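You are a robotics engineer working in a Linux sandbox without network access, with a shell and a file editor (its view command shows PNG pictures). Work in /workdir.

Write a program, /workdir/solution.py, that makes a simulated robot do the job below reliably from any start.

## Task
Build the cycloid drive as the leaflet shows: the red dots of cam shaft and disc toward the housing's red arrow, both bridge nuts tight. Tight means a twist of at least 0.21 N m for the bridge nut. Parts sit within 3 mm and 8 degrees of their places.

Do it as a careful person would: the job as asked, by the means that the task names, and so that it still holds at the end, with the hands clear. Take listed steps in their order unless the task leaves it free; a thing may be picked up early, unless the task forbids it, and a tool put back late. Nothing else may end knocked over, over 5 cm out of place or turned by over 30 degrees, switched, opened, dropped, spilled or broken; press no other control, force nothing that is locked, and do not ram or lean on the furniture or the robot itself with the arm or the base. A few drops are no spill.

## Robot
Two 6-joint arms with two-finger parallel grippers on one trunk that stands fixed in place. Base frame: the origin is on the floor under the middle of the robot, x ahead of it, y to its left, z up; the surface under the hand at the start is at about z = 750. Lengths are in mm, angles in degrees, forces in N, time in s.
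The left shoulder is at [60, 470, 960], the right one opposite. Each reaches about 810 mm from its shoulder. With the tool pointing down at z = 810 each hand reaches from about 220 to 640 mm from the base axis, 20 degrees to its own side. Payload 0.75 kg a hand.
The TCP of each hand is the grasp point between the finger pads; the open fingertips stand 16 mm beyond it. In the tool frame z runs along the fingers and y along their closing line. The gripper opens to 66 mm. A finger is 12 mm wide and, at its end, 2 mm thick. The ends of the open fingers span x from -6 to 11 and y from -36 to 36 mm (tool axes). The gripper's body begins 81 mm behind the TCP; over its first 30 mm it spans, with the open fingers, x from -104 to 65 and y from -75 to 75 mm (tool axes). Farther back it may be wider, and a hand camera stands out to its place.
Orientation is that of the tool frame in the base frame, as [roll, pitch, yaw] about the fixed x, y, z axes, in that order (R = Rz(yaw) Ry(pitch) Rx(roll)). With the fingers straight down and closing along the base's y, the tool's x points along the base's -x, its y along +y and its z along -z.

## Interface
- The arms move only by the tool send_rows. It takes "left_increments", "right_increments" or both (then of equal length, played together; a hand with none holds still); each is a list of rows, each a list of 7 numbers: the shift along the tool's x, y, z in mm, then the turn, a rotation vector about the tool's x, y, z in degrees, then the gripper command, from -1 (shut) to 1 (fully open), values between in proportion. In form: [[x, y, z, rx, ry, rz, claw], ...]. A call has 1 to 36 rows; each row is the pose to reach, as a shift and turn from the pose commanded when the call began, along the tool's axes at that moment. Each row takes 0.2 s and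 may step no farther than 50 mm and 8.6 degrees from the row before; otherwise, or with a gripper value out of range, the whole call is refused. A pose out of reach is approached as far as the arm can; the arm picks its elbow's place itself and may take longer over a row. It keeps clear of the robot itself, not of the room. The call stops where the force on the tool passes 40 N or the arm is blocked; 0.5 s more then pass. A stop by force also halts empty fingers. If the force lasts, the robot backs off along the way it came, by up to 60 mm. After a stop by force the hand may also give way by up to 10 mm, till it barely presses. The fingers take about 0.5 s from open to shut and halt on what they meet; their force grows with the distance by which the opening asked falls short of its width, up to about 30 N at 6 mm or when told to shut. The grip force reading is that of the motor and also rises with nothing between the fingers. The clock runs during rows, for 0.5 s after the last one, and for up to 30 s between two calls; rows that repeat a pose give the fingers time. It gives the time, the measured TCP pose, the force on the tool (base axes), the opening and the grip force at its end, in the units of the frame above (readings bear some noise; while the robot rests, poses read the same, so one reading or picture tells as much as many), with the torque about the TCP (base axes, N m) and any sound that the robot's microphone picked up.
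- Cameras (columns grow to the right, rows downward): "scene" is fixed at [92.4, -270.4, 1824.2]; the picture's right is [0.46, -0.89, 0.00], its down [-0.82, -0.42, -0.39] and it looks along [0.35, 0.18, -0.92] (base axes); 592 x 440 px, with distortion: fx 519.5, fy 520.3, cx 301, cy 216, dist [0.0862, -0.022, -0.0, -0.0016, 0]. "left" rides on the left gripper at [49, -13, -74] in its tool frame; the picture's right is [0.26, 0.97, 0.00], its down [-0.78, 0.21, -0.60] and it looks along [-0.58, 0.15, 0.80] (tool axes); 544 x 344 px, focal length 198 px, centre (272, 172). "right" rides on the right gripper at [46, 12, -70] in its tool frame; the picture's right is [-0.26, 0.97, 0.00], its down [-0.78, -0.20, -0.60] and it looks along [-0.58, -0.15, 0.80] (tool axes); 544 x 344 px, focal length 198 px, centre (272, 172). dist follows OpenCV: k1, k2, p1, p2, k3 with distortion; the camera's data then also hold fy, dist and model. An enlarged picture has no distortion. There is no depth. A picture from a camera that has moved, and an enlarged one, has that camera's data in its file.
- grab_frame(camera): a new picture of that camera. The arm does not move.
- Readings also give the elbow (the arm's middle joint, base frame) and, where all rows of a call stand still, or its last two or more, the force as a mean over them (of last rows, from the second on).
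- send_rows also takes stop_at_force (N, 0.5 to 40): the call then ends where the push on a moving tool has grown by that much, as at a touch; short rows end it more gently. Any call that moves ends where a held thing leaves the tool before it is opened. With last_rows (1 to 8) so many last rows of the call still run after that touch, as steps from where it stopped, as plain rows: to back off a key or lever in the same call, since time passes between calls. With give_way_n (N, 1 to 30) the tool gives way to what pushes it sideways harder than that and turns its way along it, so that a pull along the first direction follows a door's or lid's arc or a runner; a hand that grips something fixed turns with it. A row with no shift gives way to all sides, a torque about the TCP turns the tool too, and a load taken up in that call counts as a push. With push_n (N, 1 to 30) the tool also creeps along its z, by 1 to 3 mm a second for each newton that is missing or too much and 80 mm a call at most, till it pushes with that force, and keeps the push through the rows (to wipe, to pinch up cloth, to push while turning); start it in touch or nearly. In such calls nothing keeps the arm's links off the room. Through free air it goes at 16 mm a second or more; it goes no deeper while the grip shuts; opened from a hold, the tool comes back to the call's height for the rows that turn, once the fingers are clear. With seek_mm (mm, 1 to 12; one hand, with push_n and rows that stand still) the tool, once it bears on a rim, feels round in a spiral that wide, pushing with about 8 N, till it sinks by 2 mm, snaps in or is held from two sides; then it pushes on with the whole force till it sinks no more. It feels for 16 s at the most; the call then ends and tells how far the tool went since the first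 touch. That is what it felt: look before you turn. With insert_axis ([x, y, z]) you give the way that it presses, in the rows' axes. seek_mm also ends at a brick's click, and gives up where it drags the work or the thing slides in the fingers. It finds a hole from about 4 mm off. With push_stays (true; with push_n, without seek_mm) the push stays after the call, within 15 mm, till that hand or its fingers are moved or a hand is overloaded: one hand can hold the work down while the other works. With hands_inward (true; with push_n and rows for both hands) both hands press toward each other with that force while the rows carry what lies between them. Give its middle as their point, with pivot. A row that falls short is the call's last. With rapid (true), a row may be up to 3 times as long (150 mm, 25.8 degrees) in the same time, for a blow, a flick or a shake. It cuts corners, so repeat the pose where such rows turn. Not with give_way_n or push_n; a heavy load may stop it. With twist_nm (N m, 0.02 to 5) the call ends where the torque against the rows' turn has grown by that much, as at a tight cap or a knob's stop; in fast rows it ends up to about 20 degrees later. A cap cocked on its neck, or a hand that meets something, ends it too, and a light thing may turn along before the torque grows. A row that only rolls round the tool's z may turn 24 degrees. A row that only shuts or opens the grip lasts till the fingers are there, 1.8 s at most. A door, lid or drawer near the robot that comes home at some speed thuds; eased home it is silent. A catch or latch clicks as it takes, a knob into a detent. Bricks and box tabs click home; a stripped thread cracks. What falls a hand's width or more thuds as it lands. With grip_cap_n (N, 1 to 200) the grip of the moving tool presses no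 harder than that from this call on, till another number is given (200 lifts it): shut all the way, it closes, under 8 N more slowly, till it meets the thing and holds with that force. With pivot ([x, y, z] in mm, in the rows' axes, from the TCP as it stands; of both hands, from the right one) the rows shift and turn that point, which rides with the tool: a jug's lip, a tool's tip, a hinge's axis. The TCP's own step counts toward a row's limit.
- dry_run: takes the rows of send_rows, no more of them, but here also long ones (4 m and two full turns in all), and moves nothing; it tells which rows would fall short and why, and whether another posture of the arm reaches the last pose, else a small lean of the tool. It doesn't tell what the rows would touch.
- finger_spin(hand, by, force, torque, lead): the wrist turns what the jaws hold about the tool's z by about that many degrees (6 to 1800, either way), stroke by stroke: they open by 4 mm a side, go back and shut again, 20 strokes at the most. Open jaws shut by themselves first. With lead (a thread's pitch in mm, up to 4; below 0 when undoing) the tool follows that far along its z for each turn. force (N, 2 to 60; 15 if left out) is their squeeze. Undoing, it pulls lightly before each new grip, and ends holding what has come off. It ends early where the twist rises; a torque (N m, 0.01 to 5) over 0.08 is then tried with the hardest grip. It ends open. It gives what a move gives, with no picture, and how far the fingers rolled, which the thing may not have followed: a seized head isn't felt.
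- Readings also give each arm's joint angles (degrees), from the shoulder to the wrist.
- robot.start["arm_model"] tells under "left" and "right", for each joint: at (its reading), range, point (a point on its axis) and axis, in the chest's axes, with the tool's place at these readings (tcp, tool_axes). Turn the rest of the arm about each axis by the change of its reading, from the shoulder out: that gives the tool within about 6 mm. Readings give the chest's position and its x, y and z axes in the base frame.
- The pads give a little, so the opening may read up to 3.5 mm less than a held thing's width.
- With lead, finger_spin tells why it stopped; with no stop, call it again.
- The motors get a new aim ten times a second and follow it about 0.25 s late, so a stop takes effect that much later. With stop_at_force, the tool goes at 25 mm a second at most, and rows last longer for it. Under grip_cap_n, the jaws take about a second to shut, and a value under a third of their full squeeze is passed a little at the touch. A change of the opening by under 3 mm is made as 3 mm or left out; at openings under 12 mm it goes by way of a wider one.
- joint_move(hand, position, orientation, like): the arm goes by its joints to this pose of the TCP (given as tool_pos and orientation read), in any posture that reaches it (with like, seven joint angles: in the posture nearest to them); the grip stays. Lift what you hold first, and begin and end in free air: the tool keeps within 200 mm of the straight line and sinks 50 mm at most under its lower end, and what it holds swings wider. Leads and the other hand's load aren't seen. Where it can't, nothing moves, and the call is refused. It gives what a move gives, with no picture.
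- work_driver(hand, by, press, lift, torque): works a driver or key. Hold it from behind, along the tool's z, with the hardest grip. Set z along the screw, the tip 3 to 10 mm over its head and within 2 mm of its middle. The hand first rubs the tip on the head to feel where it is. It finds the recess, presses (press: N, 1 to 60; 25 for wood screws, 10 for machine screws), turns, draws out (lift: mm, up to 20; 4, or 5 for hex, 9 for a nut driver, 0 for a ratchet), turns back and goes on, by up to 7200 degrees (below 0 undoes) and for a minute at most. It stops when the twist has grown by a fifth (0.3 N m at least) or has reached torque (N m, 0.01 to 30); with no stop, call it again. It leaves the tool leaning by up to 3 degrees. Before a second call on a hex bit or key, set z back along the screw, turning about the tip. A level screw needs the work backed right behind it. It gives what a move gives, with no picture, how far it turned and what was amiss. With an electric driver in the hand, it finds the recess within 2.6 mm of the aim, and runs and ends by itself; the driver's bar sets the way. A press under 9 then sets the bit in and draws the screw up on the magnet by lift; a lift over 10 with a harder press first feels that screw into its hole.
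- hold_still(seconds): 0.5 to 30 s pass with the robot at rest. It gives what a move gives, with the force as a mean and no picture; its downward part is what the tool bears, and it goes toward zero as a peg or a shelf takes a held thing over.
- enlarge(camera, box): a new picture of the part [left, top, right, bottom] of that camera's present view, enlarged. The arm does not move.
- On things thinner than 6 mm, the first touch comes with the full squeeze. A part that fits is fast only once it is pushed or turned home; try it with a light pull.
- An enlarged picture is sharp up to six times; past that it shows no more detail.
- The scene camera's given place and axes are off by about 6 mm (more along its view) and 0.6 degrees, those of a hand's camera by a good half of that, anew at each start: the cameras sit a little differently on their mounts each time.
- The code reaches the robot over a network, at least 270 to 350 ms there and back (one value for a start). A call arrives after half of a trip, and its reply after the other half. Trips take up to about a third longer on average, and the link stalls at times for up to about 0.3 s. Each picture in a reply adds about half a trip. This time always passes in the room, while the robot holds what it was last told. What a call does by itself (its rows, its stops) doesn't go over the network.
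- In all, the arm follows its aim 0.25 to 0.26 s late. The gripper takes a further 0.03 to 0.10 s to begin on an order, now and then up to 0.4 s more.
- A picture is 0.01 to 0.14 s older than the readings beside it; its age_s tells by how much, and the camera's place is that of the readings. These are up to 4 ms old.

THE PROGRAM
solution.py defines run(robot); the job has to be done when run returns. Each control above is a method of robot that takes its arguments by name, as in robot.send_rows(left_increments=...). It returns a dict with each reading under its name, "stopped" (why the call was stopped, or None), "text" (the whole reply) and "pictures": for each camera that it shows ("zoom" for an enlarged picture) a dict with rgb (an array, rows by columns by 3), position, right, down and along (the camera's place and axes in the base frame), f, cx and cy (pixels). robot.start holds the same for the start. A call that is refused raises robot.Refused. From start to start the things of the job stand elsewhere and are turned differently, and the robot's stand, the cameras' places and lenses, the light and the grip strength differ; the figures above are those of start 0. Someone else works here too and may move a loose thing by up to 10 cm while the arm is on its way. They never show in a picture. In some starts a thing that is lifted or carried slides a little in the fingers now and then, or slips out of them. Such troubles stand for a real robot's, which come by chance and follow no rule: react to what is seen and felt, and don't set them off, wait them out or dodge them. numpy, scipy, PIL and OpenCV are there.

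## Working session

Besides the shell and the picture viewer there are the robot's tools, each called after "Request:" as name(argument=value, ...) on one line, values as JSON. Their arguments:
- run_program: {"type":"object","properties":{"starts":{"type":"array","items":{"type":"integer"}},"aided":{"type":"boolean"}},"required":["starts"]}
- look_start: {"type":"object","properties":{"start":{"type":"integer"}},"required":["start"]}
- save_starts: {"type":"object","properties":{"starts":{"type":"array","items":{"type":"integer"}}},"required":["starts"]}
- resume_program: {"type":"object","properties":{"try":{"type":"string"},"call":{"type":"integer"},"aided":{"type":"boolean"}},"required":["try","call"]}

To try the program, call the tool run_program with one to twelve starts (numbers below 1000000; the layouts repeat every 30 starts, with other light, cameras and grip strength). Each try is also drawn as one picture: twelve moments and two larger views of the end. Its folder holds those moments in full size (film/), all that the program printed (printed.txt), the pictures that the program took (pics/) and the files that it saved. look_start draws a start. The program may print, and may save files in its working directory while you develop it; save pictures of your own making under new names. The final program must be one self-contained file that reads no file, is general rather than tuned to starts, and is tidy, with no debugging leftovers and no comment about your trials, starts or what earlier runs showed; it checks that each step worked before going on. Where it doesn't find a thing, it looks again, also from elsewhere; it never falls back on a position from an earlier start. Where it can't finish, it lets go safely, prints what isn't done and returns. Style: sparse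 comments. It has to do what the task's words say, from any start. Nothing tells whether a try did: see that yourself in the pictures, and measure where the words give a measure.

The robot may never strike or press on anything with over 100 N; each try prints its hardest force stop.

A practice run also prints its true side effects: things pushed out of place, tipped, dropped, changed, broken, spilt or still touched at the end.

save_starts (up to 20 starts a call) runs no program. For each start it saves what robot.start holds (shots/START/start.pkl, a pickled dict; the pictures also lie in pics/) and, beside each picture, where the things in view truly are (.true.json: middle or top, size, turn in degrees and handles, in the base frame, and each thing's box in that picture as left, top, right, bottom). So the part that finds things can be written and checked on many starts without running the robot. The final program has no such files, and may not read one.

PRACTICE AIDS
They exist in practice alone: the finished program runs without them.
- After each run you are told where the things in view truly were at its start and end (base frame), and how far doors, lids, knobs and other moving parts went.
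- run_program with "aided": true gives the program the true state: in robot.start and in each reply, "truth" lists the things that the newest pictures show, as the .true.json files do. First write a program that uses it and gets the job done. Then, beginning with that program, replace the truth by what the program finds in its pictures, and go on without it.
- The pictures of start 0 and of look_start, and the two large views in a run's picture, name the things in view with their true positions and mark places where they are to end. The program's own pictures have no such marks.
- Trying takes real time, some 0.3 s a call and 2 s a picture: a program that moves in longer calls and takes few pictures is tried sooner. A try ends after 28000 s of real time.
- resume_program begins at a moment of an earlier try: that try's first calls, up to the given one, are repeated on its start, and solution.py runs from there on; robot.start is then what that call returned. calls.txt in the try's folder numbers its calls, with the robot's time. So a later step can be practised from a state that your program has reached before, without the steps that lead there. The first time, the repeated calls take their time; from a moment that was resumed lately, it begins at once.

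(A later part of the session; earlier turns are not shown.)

View /workdir/v/m.png

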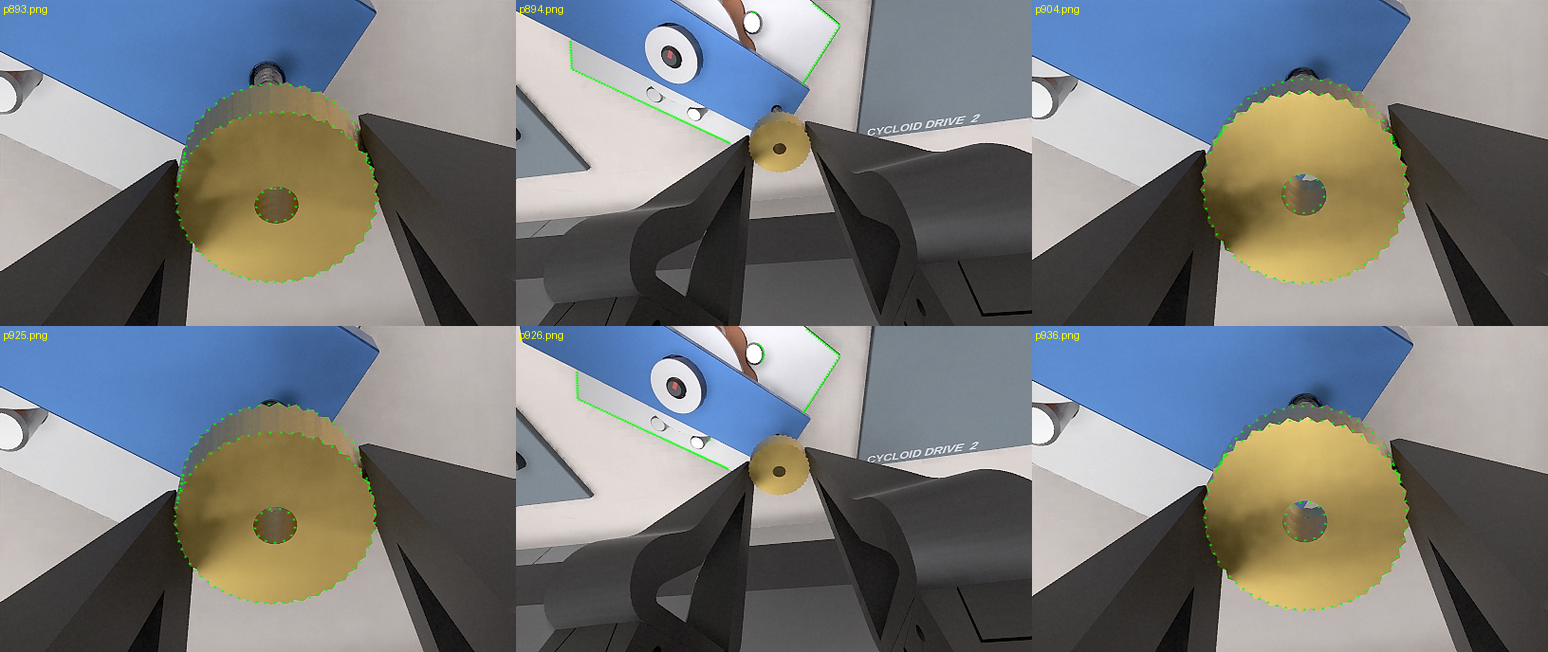

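```bash
cd /workdir; ls; wc -l src/*; cat src/80_job.py
```

```text
__pycache__
an1.py
an2.py
an3.py
an4.py
build.py
c1.py
c2.py
c3.py
cal.pkl
cal8.pkl
cal9.pkl
cases.pkl
cy.py
d9.py
dev.py
e1.py
e2.py
e2a.txt
e2b.txt
e3.py
e4.py
e5.py
e6.py
e7.py
ed.py
es.py
f.sh
f1.py
f2.pkl
f2.py
f3.py
f4.py
final_a.py
g1.py
g10.py
g11.py
g12.py
g13.py
g14.py
g15.py
g16.py
g2.py
g3.py
g4.py
g5.py
g6.py
g7.py
g8.py
g9.py
inhand.pkl
kin.py
lib.py
lint.py
m1.py
m2.py
m3.py
m4.py
mats30.pkl
metro.py
mo.py
montage.py
off.py
pics
q1.py
q2.py
q3.py
r.sh
rp.py
runs
sh1.py
sh2.py
shots
sl.py
solution.py
src
src_bak1
src_bak2
src_bak3
src_bak4
src_bak5
src_bak6
src_bak7
src_bak8
src_bak9
st1.py
st2.py
start0
t1.py
t10.py
t11.py
t12.py
t13.py
t14.py
t15.py
t16.py
t17.py
t2.py
t3.py
t4.py
t5.py
t6.py
t7.py
t8.py
t9.py
top.py
top.txt
tr.sh
trace.py
v
v1.py
v2.py
v3.py
v4.py
v5.py
why.py
   199 src/10_geometry.py
   209 src/20_parts.py
   199 src/30_view.py
   294 src/40_arm.py
    88 src/45_survey.py
   296 src/48_find.py
   124 src/50_room.py
   261 src/60_bench.py
   221 src/70_plan.py
   572 src/80_job.py
    20 src/90_run.py
  2483 total


# ---------------------------------------------------------------- handling parts

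RETRIES = np.r_[np.zeros((2, 3)), polar(1.0, np.arange(3) * 120 * DEG)]
THREAD, PITCH, STROKE = 6.0, 1.0, -300 * DEG
SNUG_TWIST, TIGHT_TWIST, FIRM_TWIST = 0.12, 0.26, 0.32
FIRM_PUSH = 20.0


class Slipped(Exception):
    """The part is no longer held as it was."""


def sits(part, pose):
    return (pose is not None and norm((pose - part.pose)[:2, 3]) < 2.8 and (pose - part.pose)[2, 3] < 2.8
            and lean(pose) < (6 if part.kind.radius < 20 else 3.2) * DEG)


def tight(twists):
    """Whether these readings, which hold some friction of the wrist, show a nut to be tight."""
    first, second, third = sorted(twists + [0, 0, 0], reverse=True)[:3]
    return (first + second) / 2 > FIRM_TWIST or third > TIGHT_TWIST


class Hands:
    """The moves that pick up, put down, insert and turn parts."""

    def __init__(self, robot):
        self.bench = Bench(robot)
        self.lost, self.misses, self.shoves = {}, 0, 0

    def descend(self, arm, pose, point, rises):
        """Lowers a point of the tool to these heights above where the pose has it, and gives the last miss."""
        arm.go([raised(arm, pose, rises[0])], 12)
        return [arm.steer(shift(Z * rise) @ pose, point) for rise in rises[1:]][-1]

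    def grip(self, arm, thing, hold, part=None):
        """Shuts the fingers on a loose thing, or on a fitted part, where a last look shows it. Gives its pose."""
        bench, kind, width, part = self.bench, thing.kind, thing.width, part or thing
        bench.use(arm)
        tool = thing.pose @ hold
        roomy = bench.terrain(part).headroom(tool, finger_points(width + ROOMY), 3) > 0.3
        arm.set_opening(width + (ROOMY if roomy else SNUG))
        over = thing.corners[:, 2].max() - carry(tool, finger_points(width))[:, 2].min()
        arm.failures.append(tool)
        travel(arm, bench.terrain(), raised(arm, tool, over + 20))
        seen = Thing(kind, thing.pose, np.array([4, 4, 1.5]), np.array([1.5, 1.5, 3]) * DEG)
        fit = sharpen(seen, arm.picture(box_around(thing.middle, kind.span / 2 + 9)), bench.bodies(part), 9)
        if fit.score < min(0.45, kind.least - 0.04) or norm(seen.middle - thing.middle) > 9:
            return None
        for _ in range(3):
            miss = self.descend(arm, seen.pose @ hold, PAD, (max(over + 3, 14), 6, 1))
            if norm(miss) > 1.5:
                miss = arm.steer(seen.pose @ hold, PAD)
            if norm(miss) < 2.5:
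                break
        if norm(miss) < 4.5:
            arm.open_to(0)
        if not width - 4.5 < arm.opening < width + 2.5:
            self.release(arm, width + (ROOMY if roomy else SNUG))
            return None
        arm.failures.pop()
        return seen.pose

    def release(self, arm, opening):
        arm.load = None
        with contextlib.suppress(Stopped):
            arm.open_to(opening)
            arm.go([raised(arm, arm.tool, 15), raised(arm, arm.tool, 42)], (8, 20))

    def pick(self, thing, grip):
        arm, thing.pose, thing.width = grip.arm, grip.pose, grip.width
        pose = self.grip(arm, thing, grip.hold)
        self.bench.loose.remove(thing)
        self.misses = self.misses + 1 if pose is None else 0
        if pose is None:
            self.lost[thing.kind] = thing
            return
        held = inverse(arm.tool) @ pose
        pad = carry(held @ grip.hold, PAD)
        if thing.kind.rolls and abs(held[1, 2]) < 0.7:
            held = shift(pad) @ turn(np.cross(held[:3, 2], unit(held[:3, 2] * (1 - Y)))) @ shift(-pad) @ held
        arm.load = Thing(thing.kind, shift(-Y * pad) @ held)
        arm.load.width = grip.width
        if thing.kind.rolls or lean(pose) < 5 * DEG and norm(grip.hold[:2, 3]) < 7:
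            arm.load.origin = pose
        if thing.kind is BRIDGE and not self.bench.rails:
            self.bench.rails.append((Shape().slab(32, 60, -RAILS, 0), thing.pose))

    def shove(self, thing):
        """Pushes a part that can't be gripped toward the open. Tells whether there was a way to."""
        bench = self.bench
        cost, arm, tools = best_shove(bench.terrain(thing), bench.arms, thing)
        if cost == np.inf or self.shoves > 7:
            return False
        self.misses, self.shoves = 0, self.shoves + 1
        bench.use(arm)
        arm.set_opening(0)
        travel(arm, bench.terrain(), raised(arm, tools[0], 35))
        bench.loose.remove(thing)
        self.lost[thing.kind] = thing
        self.descend(arm, tools[0], Z * TIP, (20, 8, 1))
        arm.go(arm.joints_for(tools[1:]), 3)
        self.release(arm, 0)
        return True

    def feel(self, arm):
        """Makes sure that the fingers still hold their part."""
        if arm.opening < arm.load.width - 4.5:
            self.lost[arm.load.kind], arm.load = Thing(arm.load.kind, arm.tool @ arm.load.pose), None
            raise Slipped

    def inspect(self, arm, others=()):
        """Measures how the part lies in the fingers. Tells whether that is as thought, or None if it isn't seen."""
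        self.feel(arm)
        load, was = arm.load, arm.load.pose
        box = box_around(load.middle, min(load.kind.span / 2, 45) + 2, -12, 12)
        view = arm.picture(carry(arm.tool, box)).seen_from(arm.mount)
        view.screens = [(finger_solids(load.width + 1), inverse(arm.mount))]
        fit = fit_held(load, view, [(shape, inverse(arm.tool) @ pose) for shape, pose in others])
        if fit and fit.score > (0.6 if others else 0.48):
            load.pose = fit.pose
            return norm(load.pose[:3, 3] - was[:3, 3]) < 4 and norm(load.pose[:3, 2] - was[:3, 2]) < 4 * DEG

    def held_as_thought(self, arm):
        verdict = self.inspect(arm)
        if verdict is None:
            raise Slipped
        return verdict

    def height(self, arm, target):
        """How far the held part is above the target."""
        self.feel(arm)
        return (arm.tool @ arm.load.pose)[2, 3] - target[2, 3]

    def set_down(self, arm, pose, blind=False):
        bench, load = self.bench, arm.load
        thing = Thing(load.kind, pose)
        settle(thing, bench.ground())
        arm.failures.append(thing.pose @ inverse(load.pose))
        travel(arm, bench.terrain(), raised(arm, arm.failures[-1], 25))
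        if not blind and not self.held_as_thought(arm):
            arm.failures.pop()
            return
        bench.bad_spots.append(thing.middle)
        self.descend(arm, thing.pose @ inverse(load.pose), load.pose[:3, 3], (12, 4, 0, -3))
        if self.height(arm, thing.pose) > 5 and not blind:
            raise Slipped
        bench.bad_spots.pop()
        arm.failures.pop()
        thing.pose = arm.tool @ load.pose
        settle(thing, bench.ground())
        bench.loose.append(thing)
        self.release(arm, load.width + 22)

    def tumble(self, arm):
        """Lowers the held part onto an edge, and draws the fingers out from under it."""
        bench, load = self.bench, arm.load
        thing = Thing(load.kind, arm.tool @ load.pose)
        pose = best_tumble(bench.terrain(), arm, bench.free_spots(thing))
        arm.failures.append(pose @ inverse(load.pose))
        travel(arm, bench.terrain(), raised(arm, arm.failures[-1], 25))
        self.descend(arm, arm.failures[-1], load.pose[:3, 3], (12, 4, 0, -1))
        self.lost[load.kind], arm.load = Thing(load.kind, pose), None
        arm.open_to(load.width + ROOMY)
        arm.go([raised(arm, arm.tool @ shift(-Z * back), 2) for back in (20, 45, 70)], 4)

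    def wiggle(self, arm):
        """Circles the fingertips a little, pressing a little more, or less where the push is already firm."""
        angle = np.arange(1, 25) * np.pi / 4
        size, circle = np.sin(angle / 6) * DEG, np.zeros((24, 6))
        circle[:, 1] = np.minimum(angle / 6, 1) * np.clip((FIRM_PUSH - arm.push) / 15, -1, 0.24) * DEG
        circle[:, 3:] = size[:, None] * np.c_[0.8 * np.cos(angle), 0.8 * np.sin(angle), 2 * np.sin(angle / 2)]
        arm.send(list(arm.aim + circle))

    def centre_bridge(self, arm, pose):
        """Lines the bridge up with the end of the shaft, which shows through its middle hole."""
        for _ in range(3):
            end, aim = Thing(SHAFT_END, pose, np.array([2, 2, 0.05]), 0.1 * DEG), arm.aim
            view = arm.picture(box_around(end.middle, 12))
            view.screens = []
            if sharpen(end, view, reach=3).score > 0.4:
                arm.line_up(end.pose @ inverse(arm.load.pose), arm.load.pose[:3, 3])
            if arm.aim is aim:
                return

    def enter(self, arm, target, gate):
        """Brings the held part through a gate above the target. Tells whether it went in."""
        mouth, inside = shift(Z * gate) @ target @ inverse(arm.load.pose), gate - 2.5
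        arm.go([raised(arm, mouth, 13)], 12)
        arm.line_up(mouth, arm.load.pose[:3, 3])
        if arm.load.kind is BRIDGE:
            self.centre_bridge(arm, mouth @ arm.load.pose)
        arm.sink(self.height(arm, target) - inside + 2)
        if self.height(arm, target) > inside:
            arm.sink(2.5)
        if self.height(arm, target) > inside:
            self.wiggle(arm)
        return self.height(arm, target) < inside

    def press(self, arm, target):
        """Pushes the held part down to the target. Tells whether it got there."""
        tool, rises = target @ inverse(arm.load.pose), np.arange(self.height(arm, target), 0, -6)[1:]
        arm.go([raised(arm, tool, rise) for rise in [*rises, -3]], 3, onward=True)
        if self.height(arm, target) > 2.5:
            arm.steer(shift(Z * -3) @ tool, arm.load.pose[:3, 3])
        if self.height(arm, target) > 2.5:
            self.wiggle(arm)
        return self.height(arm, target) < 3

    def level(self, arm, others, limit):
        self.inspect(arm, others)
        return lean(arm.tool @ arm.load.pose) < limit

    def push_home(self, arm, target, others):
        """Tells whether the held part, pressed down, is seen at the target, and hasn't just slid in the fingers."""
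        for _ in range(2):
            if not (self.press(arm, target) and self.level(arm, others, 7 * DEG)):
                return False
            if self.height(arm, target) < 2.5:
                return True
        return False

    def mesh(self, arm, target, others):
        """Turns the flange on the shaft bit by bit, till its pins drop into the disc's holes."""
        for spin in sorted(np.arange(-44, 45, 4) * DEG, key=abs)[1:]:
            turned = target @ turn(Z * spin)
            joints = raised(arm, turned @ inverse(arm.load.pose), 11)
            if arm.leeway(joints) > -3 * DEG:
                arm.go([raised(arm, arm.tool, 8), joints], 10)
                if self.push_home(arm, turned, others):
                    return True
        return False

    def seat(self, arm, target, seat, housing):
        """Takes the held part through its gates and down to the target. Tells whether it is seen to be there."""
        others = [(HOUSING.shape, housing)] + [part.body for part in self.bench.assembly(housing)]
        if not all(self.enter(arm, target, gate) for gate in seat.gates):
            return False
        if arm.load.kind is BRIDGE:
            arm.sink(max(0.0, self.height(arm, target) - seat.gates[0] + 7))
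            if not self.level(arm, others, 2.8 * DEG):
                arm.go([raised(arm, target @ inverse(arm.load.pose), seat.gates[0] + 5)], 4)
                return False
        return self.push_home(arm, target, others) or arm.load.kind is FLANGE and self.mesh(arm, target, others)

    def start_thread(self, arm, target, turns):
        """Turns the held nut onto its stud, and tells whether it then withstands a light pull."""
        self.enter(arm, target, STUD - NUT_LEVEL)
        if self.height(arm, target) < THREAD + 1.8:
            arm.follow(arm.course(shift(Z * (THREAD - 4)) @ target @ turns @ inverse(arm.load.pose)))
        before = self.height(arm, target)
        arm.go([raised(arm, arm.tool, 8)], 4)
        return self.height(arm, target) < min(before + 4, THREAD + 4.5)

    def insert(self, arm, pose, seat):
        """Takes the held part to this pose in the housing's frame. Gives the housing's pose if it got there."""
        bench, load, kind = self.bench, arm.load, arm.load.kind
        if kind is NUT:
            grips = np.array([turn(Z * spin) for spin in SPINS]) @ inverse(load.pose)
            _, hold, turns = best_turn(bench.terrain(), Thing(NUT, bench.housing.pose @ pose), STROKE, [arm], grips)
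            pose = pose @ hold @ load.pose
        arm.failures.append(bench.housing.pose @ pose @ inverse(load.pose))
        for attempt, offset in enumerate(RETRIES):
            was, past = bench.housing.pose, np.array([30, arm.aside, 0]) * (kind is BRIDGE and attempt % 2 == 0)
            tool = was @ pose @ inverse(load.pose) @ shift(past)
            over = CLUTTER + 14 - carry(tool, hull_points(arm))[:, 2].min()
            travel(arm, bench.terrain(), raised(arm, tool, max(over, seat.gates[0] + 25)))
            if not self.held_as_thought(arm):
                arm.failures.pop()
                return None
            housing = bench.sight_housing(arm, 65 if kind.radius < 20 and kind is not NUT else 90)
            if norm((bench.housing.pose - was)[:3, 3]) > 12:
                return None
            if housing is None:
                continue
            target = housing @ shift(offset) @ pose
            if self.start_thread(arm, target, turns) if kind is NUT else self.seat(arm, target, seat, housing):
                arm.failures.pop()
                return housing

    def locate(self, part, housing=None):
        """Where looks show a part that should be in its seat, in the housing's frame; None if they don't."""
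        bench, kind, pose = self.bench, part.kind, None
        for bearing in (None, 0, 70, -70):
            arm = bench.busy
            if bearing is not None:
                bench.face(arm, carry(bench.housing.pose, part.middle), 170, bearing, 20)
            if bearing is not None or housing is None:
                housing = bench.sight_housing(arm, 75)
            if housing is None:
                continue
            others = [(HOUSING.shape, housing)] + [other.body for other in bench.assembly(housing, part)]
            view = arm.picture(box_around(carry(housing, part.middle), kind.span / 2 + 5))
            spins = np.outer((0, 12, -12, 24, -24, 36, -36) if kind is SHAFT else (0,), Z * DEG)
            doubt = np.array([1, 1, 2.5]), np.array([2, 2, 10]) * DEG
            guesses = [Thing(kind, housing @ part.pose @ turn(Z * yaw), *doubt)
                       for yaw in np.arange(5 if kind is SHAFT and part is bench.fitted[-1] else 1) * 72 * DEG]
            score, seen = max(((sharpen(guess, view, others, 3, turns=spins).score, inverse(housing) @ guess.pose)
                               for guess in guesses), key=lambda item: item[0])
            if score > (0.45 if kind is SHAFT else 0.58) and (seen - part.pose)[2, 3] > -4.5:
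                pose = seen
                if sits(part, pose):
                    part.pose = standing(part.pose[:3, 3], yaw_of(pose))
                    break
        return pose

    def measure(self, part):
        """Corrects a fitted part's turn by a look at it, and tells whether it is in its seat."""
        return sits(part, self.locate(part))

    def grip_to_turn(self, part, angle):
        """Grips a fitted part. Gives the arm, and the tool's poses for turning it toward that angle."""
        bench = self.bench
        for _ in range(4):
            thing = Thing(part.kind, bench.housing.pose @ part.pose)
            arms = sorted(bench.arms, key=lambda arm: arm is not bench.busy)
            arm, hold, turns = best_turn(bench.terrain(part), thing, angle, arms, np.concatenate(holds(part.kind)[:13]))
            pose = self.grip(arm, thing, hold, part)
            if pose is not None:
                return arm, upright(pose, thing.pose[2, 3]) @ turns @ hold
            self.measure(part)
        raise Unfinished(f"the fitted {part.kind.name} can't be gripped")

    def twist(self, part, angle):
        """Turns a fitted part about its axis, as far toward that angle as one grip allows."""
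        arm, tools = self.grip_to_turn(part, angle)
        motions = tools @ inverse(tools[0])
        arm.follow(arm.course(motions @ arm.tool)[1:])
        part.pose = part.pose @ turn(turn_of(motions[-1]))
        self.release(arm, part.kind.width + SNUG + 2)

    def stroke(self, arm, tools, twists):
        """Turns the held nut through these poses, in short steps once it bears. Tells whether it went all the way."""
        aims, count, bears = arm.course(shift(-1.2 * Z) @ tools)[1:], 1, False
        while len(aims) and not tight(twists) and arm.opening > NUT.width - 2.5:
            arm.follow(aims[:count])
            twists.append(arm.twist)
            bears |= arm.twist > SNUG_TWIST
            aims, count = aims[count:], 1 if bears and max(twists[-3:]) > SNUG_TWIST else 3
        if bears:
            arm.unwind()
        return not len(aims)

    def grip_again(self, arm, tools):
        """Turns the open fingers back round the nut and shuts them. Tells whether they hold it."""
        arm.follow(arm.course(tools[::-1]))
        if norm(arm.tool[:3, 3] - tools[0, :3, 3]) > 2.5:
            self.descend(arm, tools[0], Z * TIP, (12, 6, 1))
        arm.open_to(0)
        return abs(arm.opening - NUT.width + 1) < 3

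    def screw_down(self, nut):
        """Turns a started nut, stroke by stroke, and tells whether it got tight and is down on the bridge."""
        arm, turned, twists = None, 0.0, []
        while not tight(twists) and turned < 2 * THREAD:
            if arm is None:
                arm, tools = self.grip_to_turn(nut, STROKE)
            whole, sink = self.stroke(arm, tools, twists), (len(tools) - 1) * NOTCH / (2 * np.pi) * PITCH
            fall = shift(-Z * np.clip(nut.pose[2, 3] - PLATE - NUT_LEVEL, 0, THREAD if tight(twists) else sink))
            nut.pose, tools, turned = fall @ nut.pose, fall @ tools, turned + sink
            arm.open_to(NUT.width + 13)
            if tight(twists) or turned >= 2 * THREAD or not (whole and self.grip_again(arm, tools)):
                arm = self.release(arm, NUT.width + 13)
        return tight(twists) and self.measure(nut)


# ---------------------------------------------------------------- the job

class Fitter(Hands):
    """The leaflet's steps. Each can be called again, and goes on from where the work stands."""

    plan = None

    def fitted(self, kind):
        return [part for part in self.bench.fitted if part.kind is kind]

    def fetch(self, kind, seats):
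        """Picks up the part of this kind that is easiest to bring to a seat."""
        bench = self.bench
        if not any(thing.kind is kind for thing in bench.loose):
            bench.search(kind)
        things, ground = [thing for thing in bench.loose if thing.kind is kind], bench.ground()
        things = [thing for thing in things if ground.height(thing.middle) > TABLE + MAT_HEIGHT + 1] or things
        for detours in (False, True):
            self.plan = Plan(bench, min(things, key=lambda thing: abs(thing.pose[2, 2])), seats, detours)
            cost, thing = min(((self.plan.best_grip(thing).cost, thing) for thing in things), key=lambda item: item[0])
            if cost < 7:
                break
        if kind is not PIN or cost == np.inf or lies(thing.pose):
            if not bench.study(thing):
                bench.loose.remove(thing)
                self.lost[kind] = thing
                return
            self.plan = Plan(bench, thing, seats, True)
        grip = self.choose_grip(thing)
        if (grip is None or self.misses > 3) and self.shove(thing):
            return
        if grip is None:
            raise Unfinished(f"no grip suits the {kind.name}")
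        self.pick(thing, grip)

    def choose_grip(self, thing):
        for _ in range(40):
            grip = self.plan.any_grip(thing)
            if grip.cost == np.inf:
                return None
            self.bench.use(grip.arm)
            grip.arm.set_opening(grip.width + ROOMY)
            if grip.arm.may_reach(grip.pose @ grip.hold):
                return grip
            grip.arm.barred.append(grip.pose @ grip.hold)

    def replan(self, arm, seats):
        thing = copy.copy(arm.load)
        thing.pose = arm.tool @ thing.pose
        return Plan(self.bench, thing, seats, True)

    def deliver(self, arm, seats):
        """Takes the held part to a seat, or to a spot where it can be gripped better."""
        self.feel(arm)
        bench, kind, held = self.bench, arm.load.kind, (arm, inverse(arm.load.pose), arm.load.width)
        plan, self.plan = self.plan, None
        if plan is None or plan.best_stop(*held)[0] > 9:
            plan = self.replan(arm, seats)
        cost, pose, seat = plan.best_stop(*held)
        if cost == np.inf:
            self.put_aside(arm)
            return
        if seat is None:
            self.set_down(arm, pose)
            return
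        housing = self.insert(arm, inverse(plan.housing) @ pose, seat)
        if housing is None:
            return
        thing = Thing(kind, arm.tool @ arm.load.pose)
        self.release(arm, arm.load.width + SNUG + 2)
        fitted, pose = self.confirm(thing, seat, housing if kind is PIN else None)
        if pose is None:
            self.lost[kind] = thing
        elif not fitted:
            bench.loose.append(Thing(kind, bench.housing.pose @ pose))

    def confirm(self, thing, seat, housing=None):
        """Looks for a part in a seat, and counts it as fitted if it is home. Gives that, and the pose seen."""
        part = Thing(thing.kind, standing(seat.pose[:3, 3] + Z * (THREAD - 0.5) * (thing.kind is NUT),
                                          yaw_of(inverse(self.bench.housing.pose) @ thing.pose)))
        self.bench.fitted.append(part)
        pose = self.locate(part, housing)
        if not sits(part, pose):
            self.bench.fitted.remove(part)
        return sits(part, pose), pose

    def recover(self, thing, seats):
        """Looks for a lost part where it last was: in a seat there, and then all around."""
        bench, fitted, pose = self.bench, False, None
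        for seat in seats:
            if norm((carry(bench.housing.pose, seat.pose[:3, 3]) - thing.middle)[:2]) < 12:
                fitted, pose = self.confirm(thing, seat)
        if not fitted:
            count = len(bench.loose)
            bench.search_near(thing.kind, thing.middle)
            if pose is not None and len(bench.loose) == count:
                bench.loose.append(Thing(thing.kind, bench.housing.pose @ pose))

    def install(self, kind, seats):
        """Brings a part of this kind to each of the seats."""
        bench, doubts = self.bench, 0
        for _ in range(32 + 8 * len(seats)):
            free = [seat for seat in seats
                    if all(norm(part.pose[:2, 3] - seat.pose[:2, 3]) > 5 for part in self.fitted(kind))]
            if not free:
                return
            try:
                if kind in self.lost:
                    self.recover(self.lost.pop(kind), free)
                elif not bench.busy.load:
                    self.fetch(kind, free)
                elif doubts > 2:
                    self.put_aside(bench.busy)
                else:
                    self.deliver(bench.busy, free)
            except (Stopped, Slipped):
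                doubts += 1
            doubts *= bool(bench.busy.load)
        raise Unfinished(f"the {kind.name} could not be fitted")

    def put_aside(self, arm):
        self.feel(arm)
        plan = self.replan(arm, [])
        for drop in (2, 6, 12):
            cost, pose, _ = plan.best_stop(arm, inverse(arm.load.pose), arm.load.width, drop)
            if cost < np.inf:
                self.set_down(arm, pose, blind=True)
                return
        self.tumble(arm)

    def take_off(self, part):
        arm, _ = self.grip_to_turn(part, NOTCH)
        self.bench.fitted.remove(part)
        arm.load = Thing(part.kind, inverse(arm.tool) @ self.bench.housing.pose @ part.pose)
        self.put_aside(arm)

    def cam_error(self):
        shaft, = self.fitted(SHAFT)
        if not self.measure(shaft):
            raise Unfinished("the cam shaft is not in its place")
        housing = self.bench.housing.pose
        fit = fit_bar(self.bench.busy.picture(box_around(carry(housing @ shaft.pose, BAR[0]), 7)), housing @ shaft.pose)
        if fit and fit.score > 0.6 and fit.share > 0.9:
            shaft.pose = standing(shaft.pose[:3, 3], yaw_of(inverse(housing) @ fit.pose))
        return yaw_of(shaft.pose)

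    def point_cam(self, tolerance):
        for attempt in range(8):
            error = self.cam_error()
            if abs(error) < tolerance + attempt * 0.4 * DEG:
                return
            self.twist(*self.fitted(SHAFT), -error)
        raise Unfinished("the cam's dot does not point to the arrow")

    def fit_pins(self):
        self.install(PIN, [Seat(hole - 8 * Z, 0, (8,)) for hole in RING])

    def fit_shaft(self):
        self.install(SHAFT, [Seat(-CAM_FOOT * Z, 0, (CAM_FOOT,))])
        self.point_cam(5 * DEG)

    def fit_bush(self):
        self.install(BUSH, [Seat(ECCENTRIC * X, 0, (SHAFT_TOP - CAM_FOOT, CAM_TOP - CAM_FOOT))])
        self.point_cam(5 * DEG)

    def fit_disc(self):
        self.install(DISC, [Seat(ECCENTRIC * X, 0, (19.2,))])

    def fit_flange(self):
        for attempt in range(4):
            for flange in self.fitted(FLANGE):
                self.take_off(flange)
            self.point_cam(2.5 * DEG)
            self.install(FLANGE, [Seat(2.7 * Z, 0, (SHAFT_TOP - CAM_FOOT - 20,))])
            if abs(self.cam_error()) < (5.5 + attempt / 2) * DEG:
                return
        raise Unfinished("the cam turns away from the arrow under the flange")

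    def fit_bridge(self):
        self.install(BRIDGE, [Seat(BRIDGE_LEVEL * Z, 0, (STUD - BRIDGE_LEVEL,))])

    def tighten(self, nut):
        for _ in range(4):
            with contextlib.suppress(Stopped):
                if self.screw_down(nut):
                    return
        raise Unfinished("a bridge nut does not get tight")

    def fit_nuts(self):
        self.install(NUT, [Seat(post + NUT_LEVEL * Z, 0, (STUD - NUT_LEVEL,)) for post in POSTS])
        first, second = self.fitted(NUT)
        for nut in (second, first, second):
            self.tighten(nut)

    def withdraw(self):
        """Puts down what a hand still holds, and clears the work."""
        bench = self.bench
        arm = bench.busy or bench.arms[0]
        for _ in range(3):
            with contextlib.suppress(Unfinished, Stopped, Slipped, arm.robot.Refused):
                if arm.load:
                    self.put_aside(arm)
        with contextlib.suppress(Stopped, arm.robot.Refused):
            travel(arm, bench.terrain(), bench.rest_joints(arm))
```

```bash
cd /workdir; cat src/70_plan.py src/90_run.py
```

```text
# ---------------------------------------------------------------- choosing grips

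TILTS = np.r_[0, np.outer((7, 14, 21, 30, 38, 45, 52, 62, 74, 90), (1, -1)).ravel()] * DEG
SPINS = np.arange(24) * 15 * DEG
SNUG, ROOMY = 7.0, 16.0
NOTCH = 7.5 * DEG


Grip = collections.namedtuple("Grip", "cost arm hold pose width")


def pinches(point, axes, depth, across=PAD_X):
    """Tool poses with these axes, whose fingertips reach past the point by depth."""
    return compose(axes, point - across * axes[..., 0] - (TIP - np.asarray(depth))[..., None] * axes[..., 2])


def round_holds(point, tilts, phase, across=PAD_X):
    depth = np.interp(np.arcsin(np.abs(np.sin(tilts))), (45 * DEG, 90 * DEG), (0.7, 3.5))
    return pinches(point, pointing_down(phase + SPINS, tilts[:, None]), depth[:, None], across)


def holds(kind, phase=0.0):
    """Tool poses in the part's frame that hold it, by tilt and spin."""
    tilts = TILTS[np.abs(TILTS) < (91 if kind.rolls else 31) * DEG]
    if kind is NUT:
        from_below = round_holds(Z * 9.5, tilts[np.abs(tilts) < 56 * DEG] + np.pi, phase)
        return np.concatenate([round_holds(Z * kind.level, tilts, phase, 1.2), from_below])
    return round_holds(Z * kind.level, tilts, phase)


def makeshifts(kind, phase):
    """Other holds, with their widths, for a part that rolls and lies where the usual ones can't get at it."""
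    tilts = np.arange(-140, 141, 10) * DEG
    if kind is SHAFT:
        cam = np.array([ECCENTRIC, 0, (CAM_FOOT + CAM_TOP) / 2])
        return [(18, round_holds(cam, tilts, phase))] + [(10, round_holds(Z * z, tilts, phase)) for z in (35, 42, 51)]
    endwise = pointing_down(phase + SPINS, np.pi / 2) @ about(2, np.array([[1], [-1]]) * np.pi / 2)
    return [(kind.height, pinches(kind.middle, endwise, 2.0))] + [
        (kind.width, round_holds(Z * z, tilts, phase)) for z in (kind.level, kind.height - 4)]


def back_holds(kind):
    """The width and the slanting holds for a part on its back: by two pins, or between the bore and a lobe."""
    tilts = np.array([[-45], [55]]) * DEG
    if kind is FLANGE:
        yaws, width, spots = np.arange(4) * 90 + 22.5, 47.2, [(-17.5, 0, 33.5)]
    else:
        yaws, width, spots = np.arange(8) * 45 + 22.5, 29.0, [(8.5, side * 26.8, 16.5) for side in (1, -1)]
    axes = pointing_down(np.where(tilts < 0, np.pi, 0), tilts)
    grips = np.concatenate([pinches(np.array(spot), axes, np.zeros((2, 1))) for spot in spots])
    return width, (kind.flip @ compose(about(2, yaws * DEG), np.zeros(3)) @ grips).reshape(-1, 4, 4)


def tilt_of(holds):
    return np.arccos(np.clip(-holds[..., 2, 2], -1, 1))


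def strain(arm, terrain, tools, width, rise, steepest=56 * DEG):
    """How ill each tool pose suits the arm and the room; infinite where it can't be taken from rise above."""
    joints = arm.joints_for(tools)
    leeway = np.minimum(arm.leeway(joints), arm.leeway(arm.joints_for(shift(Z * rise) @ tools)) + 3 * DEG)
    cost, good = np.full(leeway.shape, np.inf), (leeway > 0) & (tilt_of(tools) < steepest)
    tools, joints, leeway = tools[good], joints[good], leeway[good]
    swept = np.r_[finger_points(width + SNUG), finger_points(width if width > 20 else 0)[::4]]
    snug, roomy, body = (terrain.headroom(tools, points, margin) for points, margin in (
        (swept, 1), (finger_points(width + ROOMY), 4), (BODY_POINTS, 12)))
    cost[good] = (np.where((snug > 0.3) & (body > 4), 0, np.inf) + 3 * (roomy < 0.3) + 2 * (body < 14)
                  + 2 * np.maximum(1 - leeway / (8 * DEG), 0) + (tilt_of(tools) / (35 * DEG)) ** 2
                  + (36 * DEG / joints[:, 2]) ** 3 + np.abs(joints[:, 3]) / (90 * DEG)
                  + np.abs(joints[:, 5]) / (240 * DEG))
    for poses, fee, angle in (arm.failures, 3, 25 * DEG), (arm.barred, np.inf, 8 * DEG):
        for pose in poses:
            cost[good] += np.where((np.linalg.norm(tools[:, :3, 3] - pose[:3, 3], axis=1) < 20)
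                                   & ((tools[:, :3, :3] * pose[:3, :3]).sum((1, 2)) > 1 + 2 * np.cos(angle)), fee, 0)
    return cost


def best_turn(terrain, thing, angle, arms, grips):
    """The arm and the hold that turn the thing well toward that angle in one grip, and the turns on the way."""
    turns = np.array([turn(Z * spin) for spin in np.linspace(0, angle, int(abs(angle) / NOTCH) + 2)])
    repeats, options = (len(turns) - 1) / np.arange(1, len(turns)), []
    for rank, arm in enumerate(arms):
        cost = strain(arm, terrain, thing.pose @ turns[:, None] @ grips, thing.kind.width, 25)
        cost = np.maximum.accumulate(cost)[1:] + (tilt_of(grips) / (12 * DEG)) ** 2 + 4 * repeats[:, None] + rank
        last, hold = np.unravel_index(cost.argmin(), cost.shape)
        options.append((cost.min(), arm, grips[hold], turns[:last + 2]))
    cost, *best = min(options, key=lambda item: item[0])
    if cost == np.inf:
        raise Unfinished(f"no grip can turn the {thing.kind.name}")
    return best


def best_tumble(terrain, arm, spots):
    """The pose in which to let go of a part that can't be set down squarely, so that it falls little or upright."""
    kind, tilts = arm.load.kind, np.arange(-68, 69, 4) * DEG
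    axes = compose(pointing_down(SPINS[::2], tilts[:, None]).reshape(-1, 3, 3) @ arm.load.pose[:3, :3], np.zeros(3))
    poses = np.array([shift(spot) for spot in spots])[:, None] @ np.array([kind.resting(pose) for pose in axes])
    leans = np.arccos(np.clip(poses[..., 2, 2], -1, 1))
    cost = strain(arm, terrain, shift(2 * Z) @ poses @ inverse(arm.load.pose), arm.load.width, 20, 69 * DEG)
    cost += (np.abs(leans - np.pi / 2) if kind.rolls else np.maximum(leans, 66 * DEG)) / (2 * DEG)
    if cost.min() == np.inf:
        raise Unfinished(f"the {kind.name} can't be put down anywhere")
    return poses[np.unravel_index(cost.argmin(), cost.shape)]


def best_shove(terrain, arms, thing):
    """The cost, arm and poses that take shut fingertips into a part's hole or behind it, and on toward the open."""
    body = np.r_[thing.corners, carry(thing.pose, thing.shape.points)]
    axes, options = pointing_down(SPINS, TILTS[:7, None]).reshape(-1, 3, 3), []
    holed = thing.kind in (BRIDGE, DISC) and not lies(thing.pose)
    for arm, way, by_hole in itertools.product(arms, polar(1.0, SPINS[::2]), {False, holed}):
        back = (thing.middle - body) @ way
        rear = thing.middle if by_hole else body[back > back.max() - 6].mean(0)
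        path = rear + np.outer(np.linspace(0, 45, 4) - 16 * (not by_hole), way)
        path[:, 2] = max(terrain.height(path, 6).max() + 3, rear[2] - 6)
        tools = pinches(path[:, None], axes, 0.0)
        cost = strain(arm, terrain, tools, 0, 20).max(0) + (0 if path[0, 2] < rear[2] + 1 else np.inf)
        cost += sum(np.maximum(terrain.height(body + way * far, room) - body[:, 2], 0).mean()
                    for far, room in ((10, 0), (20, 0), (35, 3), (35, 20)))
        options.append((cost.min() + 3 * (holed and not by_hole), arm, tools[:, cost.argmin()]))
    return min(options, key=lambda item: item[0])


class Seat:
    """A part's final pose in the housing's frame, and the heights above it at which the part meets others."""

    def __init__(self, position, yaw, gates):
        self.pose, self.gates = standing(position + Z * PLATE, yaw), gates


class Plan:
    """The least strain with which each grip brings a part to a seat, by way of stops where it is put down."""

    def __init__(self, bench, thing, seats, detours):
        self.bench, self.kind, self.terrain = bench, thing.kind, bench.terrain(thing)
        kind, up = thing.kind, thing.pose[2, :3]
        self.holds = holds(kind, heading(up) if kind is SHAFT and norm(up[:2]) > 0.5 else 0.0)
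        self.rise, self.housing = max([seat.gates[0] for seat in seats], default=0) + 14, bench.housing.pose
        stops = [(self.housing @ seat.pose, 0, seat) for seat in seats]
        if detours:
            spots = bench.free_spots(thing)
            stops += [(shift(spot), 25 if kind is SHAFT else 4, None) for spot in spots]
            if kind.rolls and (up[2] < 0.7 or not seats):
                flat = kind.resting(ON_SIDE)
                stops += [(standing(spot, yaw) @ flat, 8, None) for spot in spots[::3] for yaw in SPINS[::3]]
            if kind is NUT and up[2] < -0.7:
                stops += [(shift(spot) @ kind.flip, 4, None) for spot in spots[::3]]
        if thing.origin is not None:
            stops.append((thing.origin, 4 if kind is BRIDGE else 40, None))
        if not stops:
            raise Unfinished(f"there is no room for the {kind.name}")
        nodes = []
        for pose, fee, seat in stops:
            table = self.table(self.terrain, pose, self.rise if seat else 20)
            if seat and kind is NUT:
                table = np.max([np.roll(table, k, -1) for k in range(6)], 0)
            for k, spin in enumerate(SPINS):
                wrong = abs(wrap(spin, kind.period)) if kind.period else 0
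                value = np.inf if not seat else 0 if wrong < DEG else 3 + wrong if kind is SHAFT else np.inf
                if value < np.inf or not seat and (wrong < DEG or kind is not BRIDGE):
                    nodes.append((pose @ turn(Z * spin), np.roll(table, -k, -1), fee, value, seat))
        self.poses, costs, self.fees, self.values, self.seats = (np.array(column) for column in zip(*nodes))
        self.seated = np.array([seat is not None for seat in self.seats])
        awkward = self.seated[:, None, None, None] * (tilt_of(self.holds) / kind.slant) ** 2
        for _ in range(4 if detours else 1):
            self.onward = (costs + awkward + (self.fees + self.values)[:, None, None, None]).min(0)
            self.values = np.where(self.seated, self.values, (costs + self.onward).min((1, 2, 3)))

    def table(self, terrain, pose, rise):
        cost = np.array([strain(arm, terrain, pose @ self.holds, self.kind.width, rise) for arm in self.bench.arms])
        if self.kind is BRIDGE:
            cost[..., np.abs(np.cos(SPINS)) > 0.01] = np.inf
        return cost

    def either_end(self, thing):
        poses = [thing.pose] + [thing.pose @ self.kind.flip] * self.kind.reversible
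        return [pose @ turn(Z * heading(pose[2])) if self.kind.reversible and lies(pose) else pose for pose in poses]

    def best_grip(self, thing):
        """How to pick the thing up. The grip's pose is the thing's, with the end up that suits."""
        terrain, options = self.bench.terrain(thing), []
        for pose in self.either_end(thing):
            cost = self.table(terrain, pose, 20) + self.onward
            side, *hold = np.unravel_index(cost.argmin(), cost.shape)
            options.append(Grip(cost.min(), self.bench.arms[side], self.holds[tuple(hold)], pose, self.kind.width))
        return min(options, key=lambda grip: grip.cost)

    def any_grip(self, thing):
        """The best grip, or a makeshift if that one is poor. A skewed grip turns the thing as the fingers shut."""
        terrain, options = self.bench.terrain(thing), [self.best_grip(thing)]
        spares = []
        if self.kind in (DISC, FLANGE) and thing.pose[2, 2] < 0:
            spares = [(0, *back_holds(self.kind))]
        elif self.kind is BRIDGE:
            spares = [(20 + abs(slide), BRIDGE.width, shift(Y * slide) @ np.concatenate(self.holds[:5, 6::12]))
                      for slide in range(-48, 49, 8)]
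        for arm, (fee, width, grips) in itertools.product(self.bench.arms, spares):
            cost = strain(arm, terrain, thing.pose @ grips, width, 20) + fee
            options.append(Grip(cost.min(), arm, grips[cost.argmin()], thing.pose, width))
        for skews, poor in ((0,), 20), ((20, -20), 100):
            if min(grip.cost for grip in options) < poor or not self.kind.rolls:
                break
            for arm, pose, skew in itertools.product(self.bench.arms, self.either_end(thing), skews):
                for width, others in makeshifts(self.kind, heading(pose[2])):
                    others = others.reshape(-1, 4, 4)
                    pads = carry(pose, others[:, :3, :3] @ PAD + others[:, :3, 3])
                    tools = compose(about(2, skew * DEG), pads - pads @ about(2, skew * DEG).T) @ pose @ others
                    cost = strain(arm, terrain, tools, width, 20) + 6
                    options += [Grip(cost[k] + self.best_stop(arm, others[k], width)[0], arm, inverse(pose) @ tools[k],
                                     pose, width) for k in np.argsort(cost)[:2] if cost[k] < np.inf]
        return min(options, key=lambda grip: grip.cost)

    def best_stop(self, arm, hold, width, drop=2.0):
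        """Where to take a part in this hold: the cost, a pose, and its seat if it is one."""
        cost = self.fees + self.seated * (tilt_of(hold) / self.kind.slant) ** 2 + np.minimum(
            self.values, np.where(self.seated, np.inf, 100))
        for which, lift, rise in ((self.seated, 0, self.rise), (~self.seated, drop, 20)):
            cost[which] += strain(arm, self.terrain, shift(Z * lift) @ self.poses[which] @ hold, width, rise)
        return cost.min(), self.poses[cost.argmin()], self.seats[cost.argmin()]


def run(robot):
    fitter = Fitter(robot)
    steps = [("finding the parts", fitter.bench.survey), ("the ring pins", fitter.fit_pins),
             ("the cam shaft", fitter.fit_shaft), ("the bush", fitter.fit_bush), ("the disc", fitter.fit_disc),
             ("the flange", fitter.fit_flange), ("the bridge", fitter.fit_bridge), ("the nuts", fitter.fit_nuts)]
    stops = 0
    while steps:
        try:
            steps[0][1]()
            steps, stops = steps[1:], 0
        except Exception as trouble:
            stops += 1
            if stops > 4 or isinstance(trouble, Unfinished):
                print(f"Not done: {', '.join(name for name, _ in steps)}; {trouble}.")
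                break
    fitter.withdraw()
    if not steps:
        print("The drive is built and both nuts are tight.")
```

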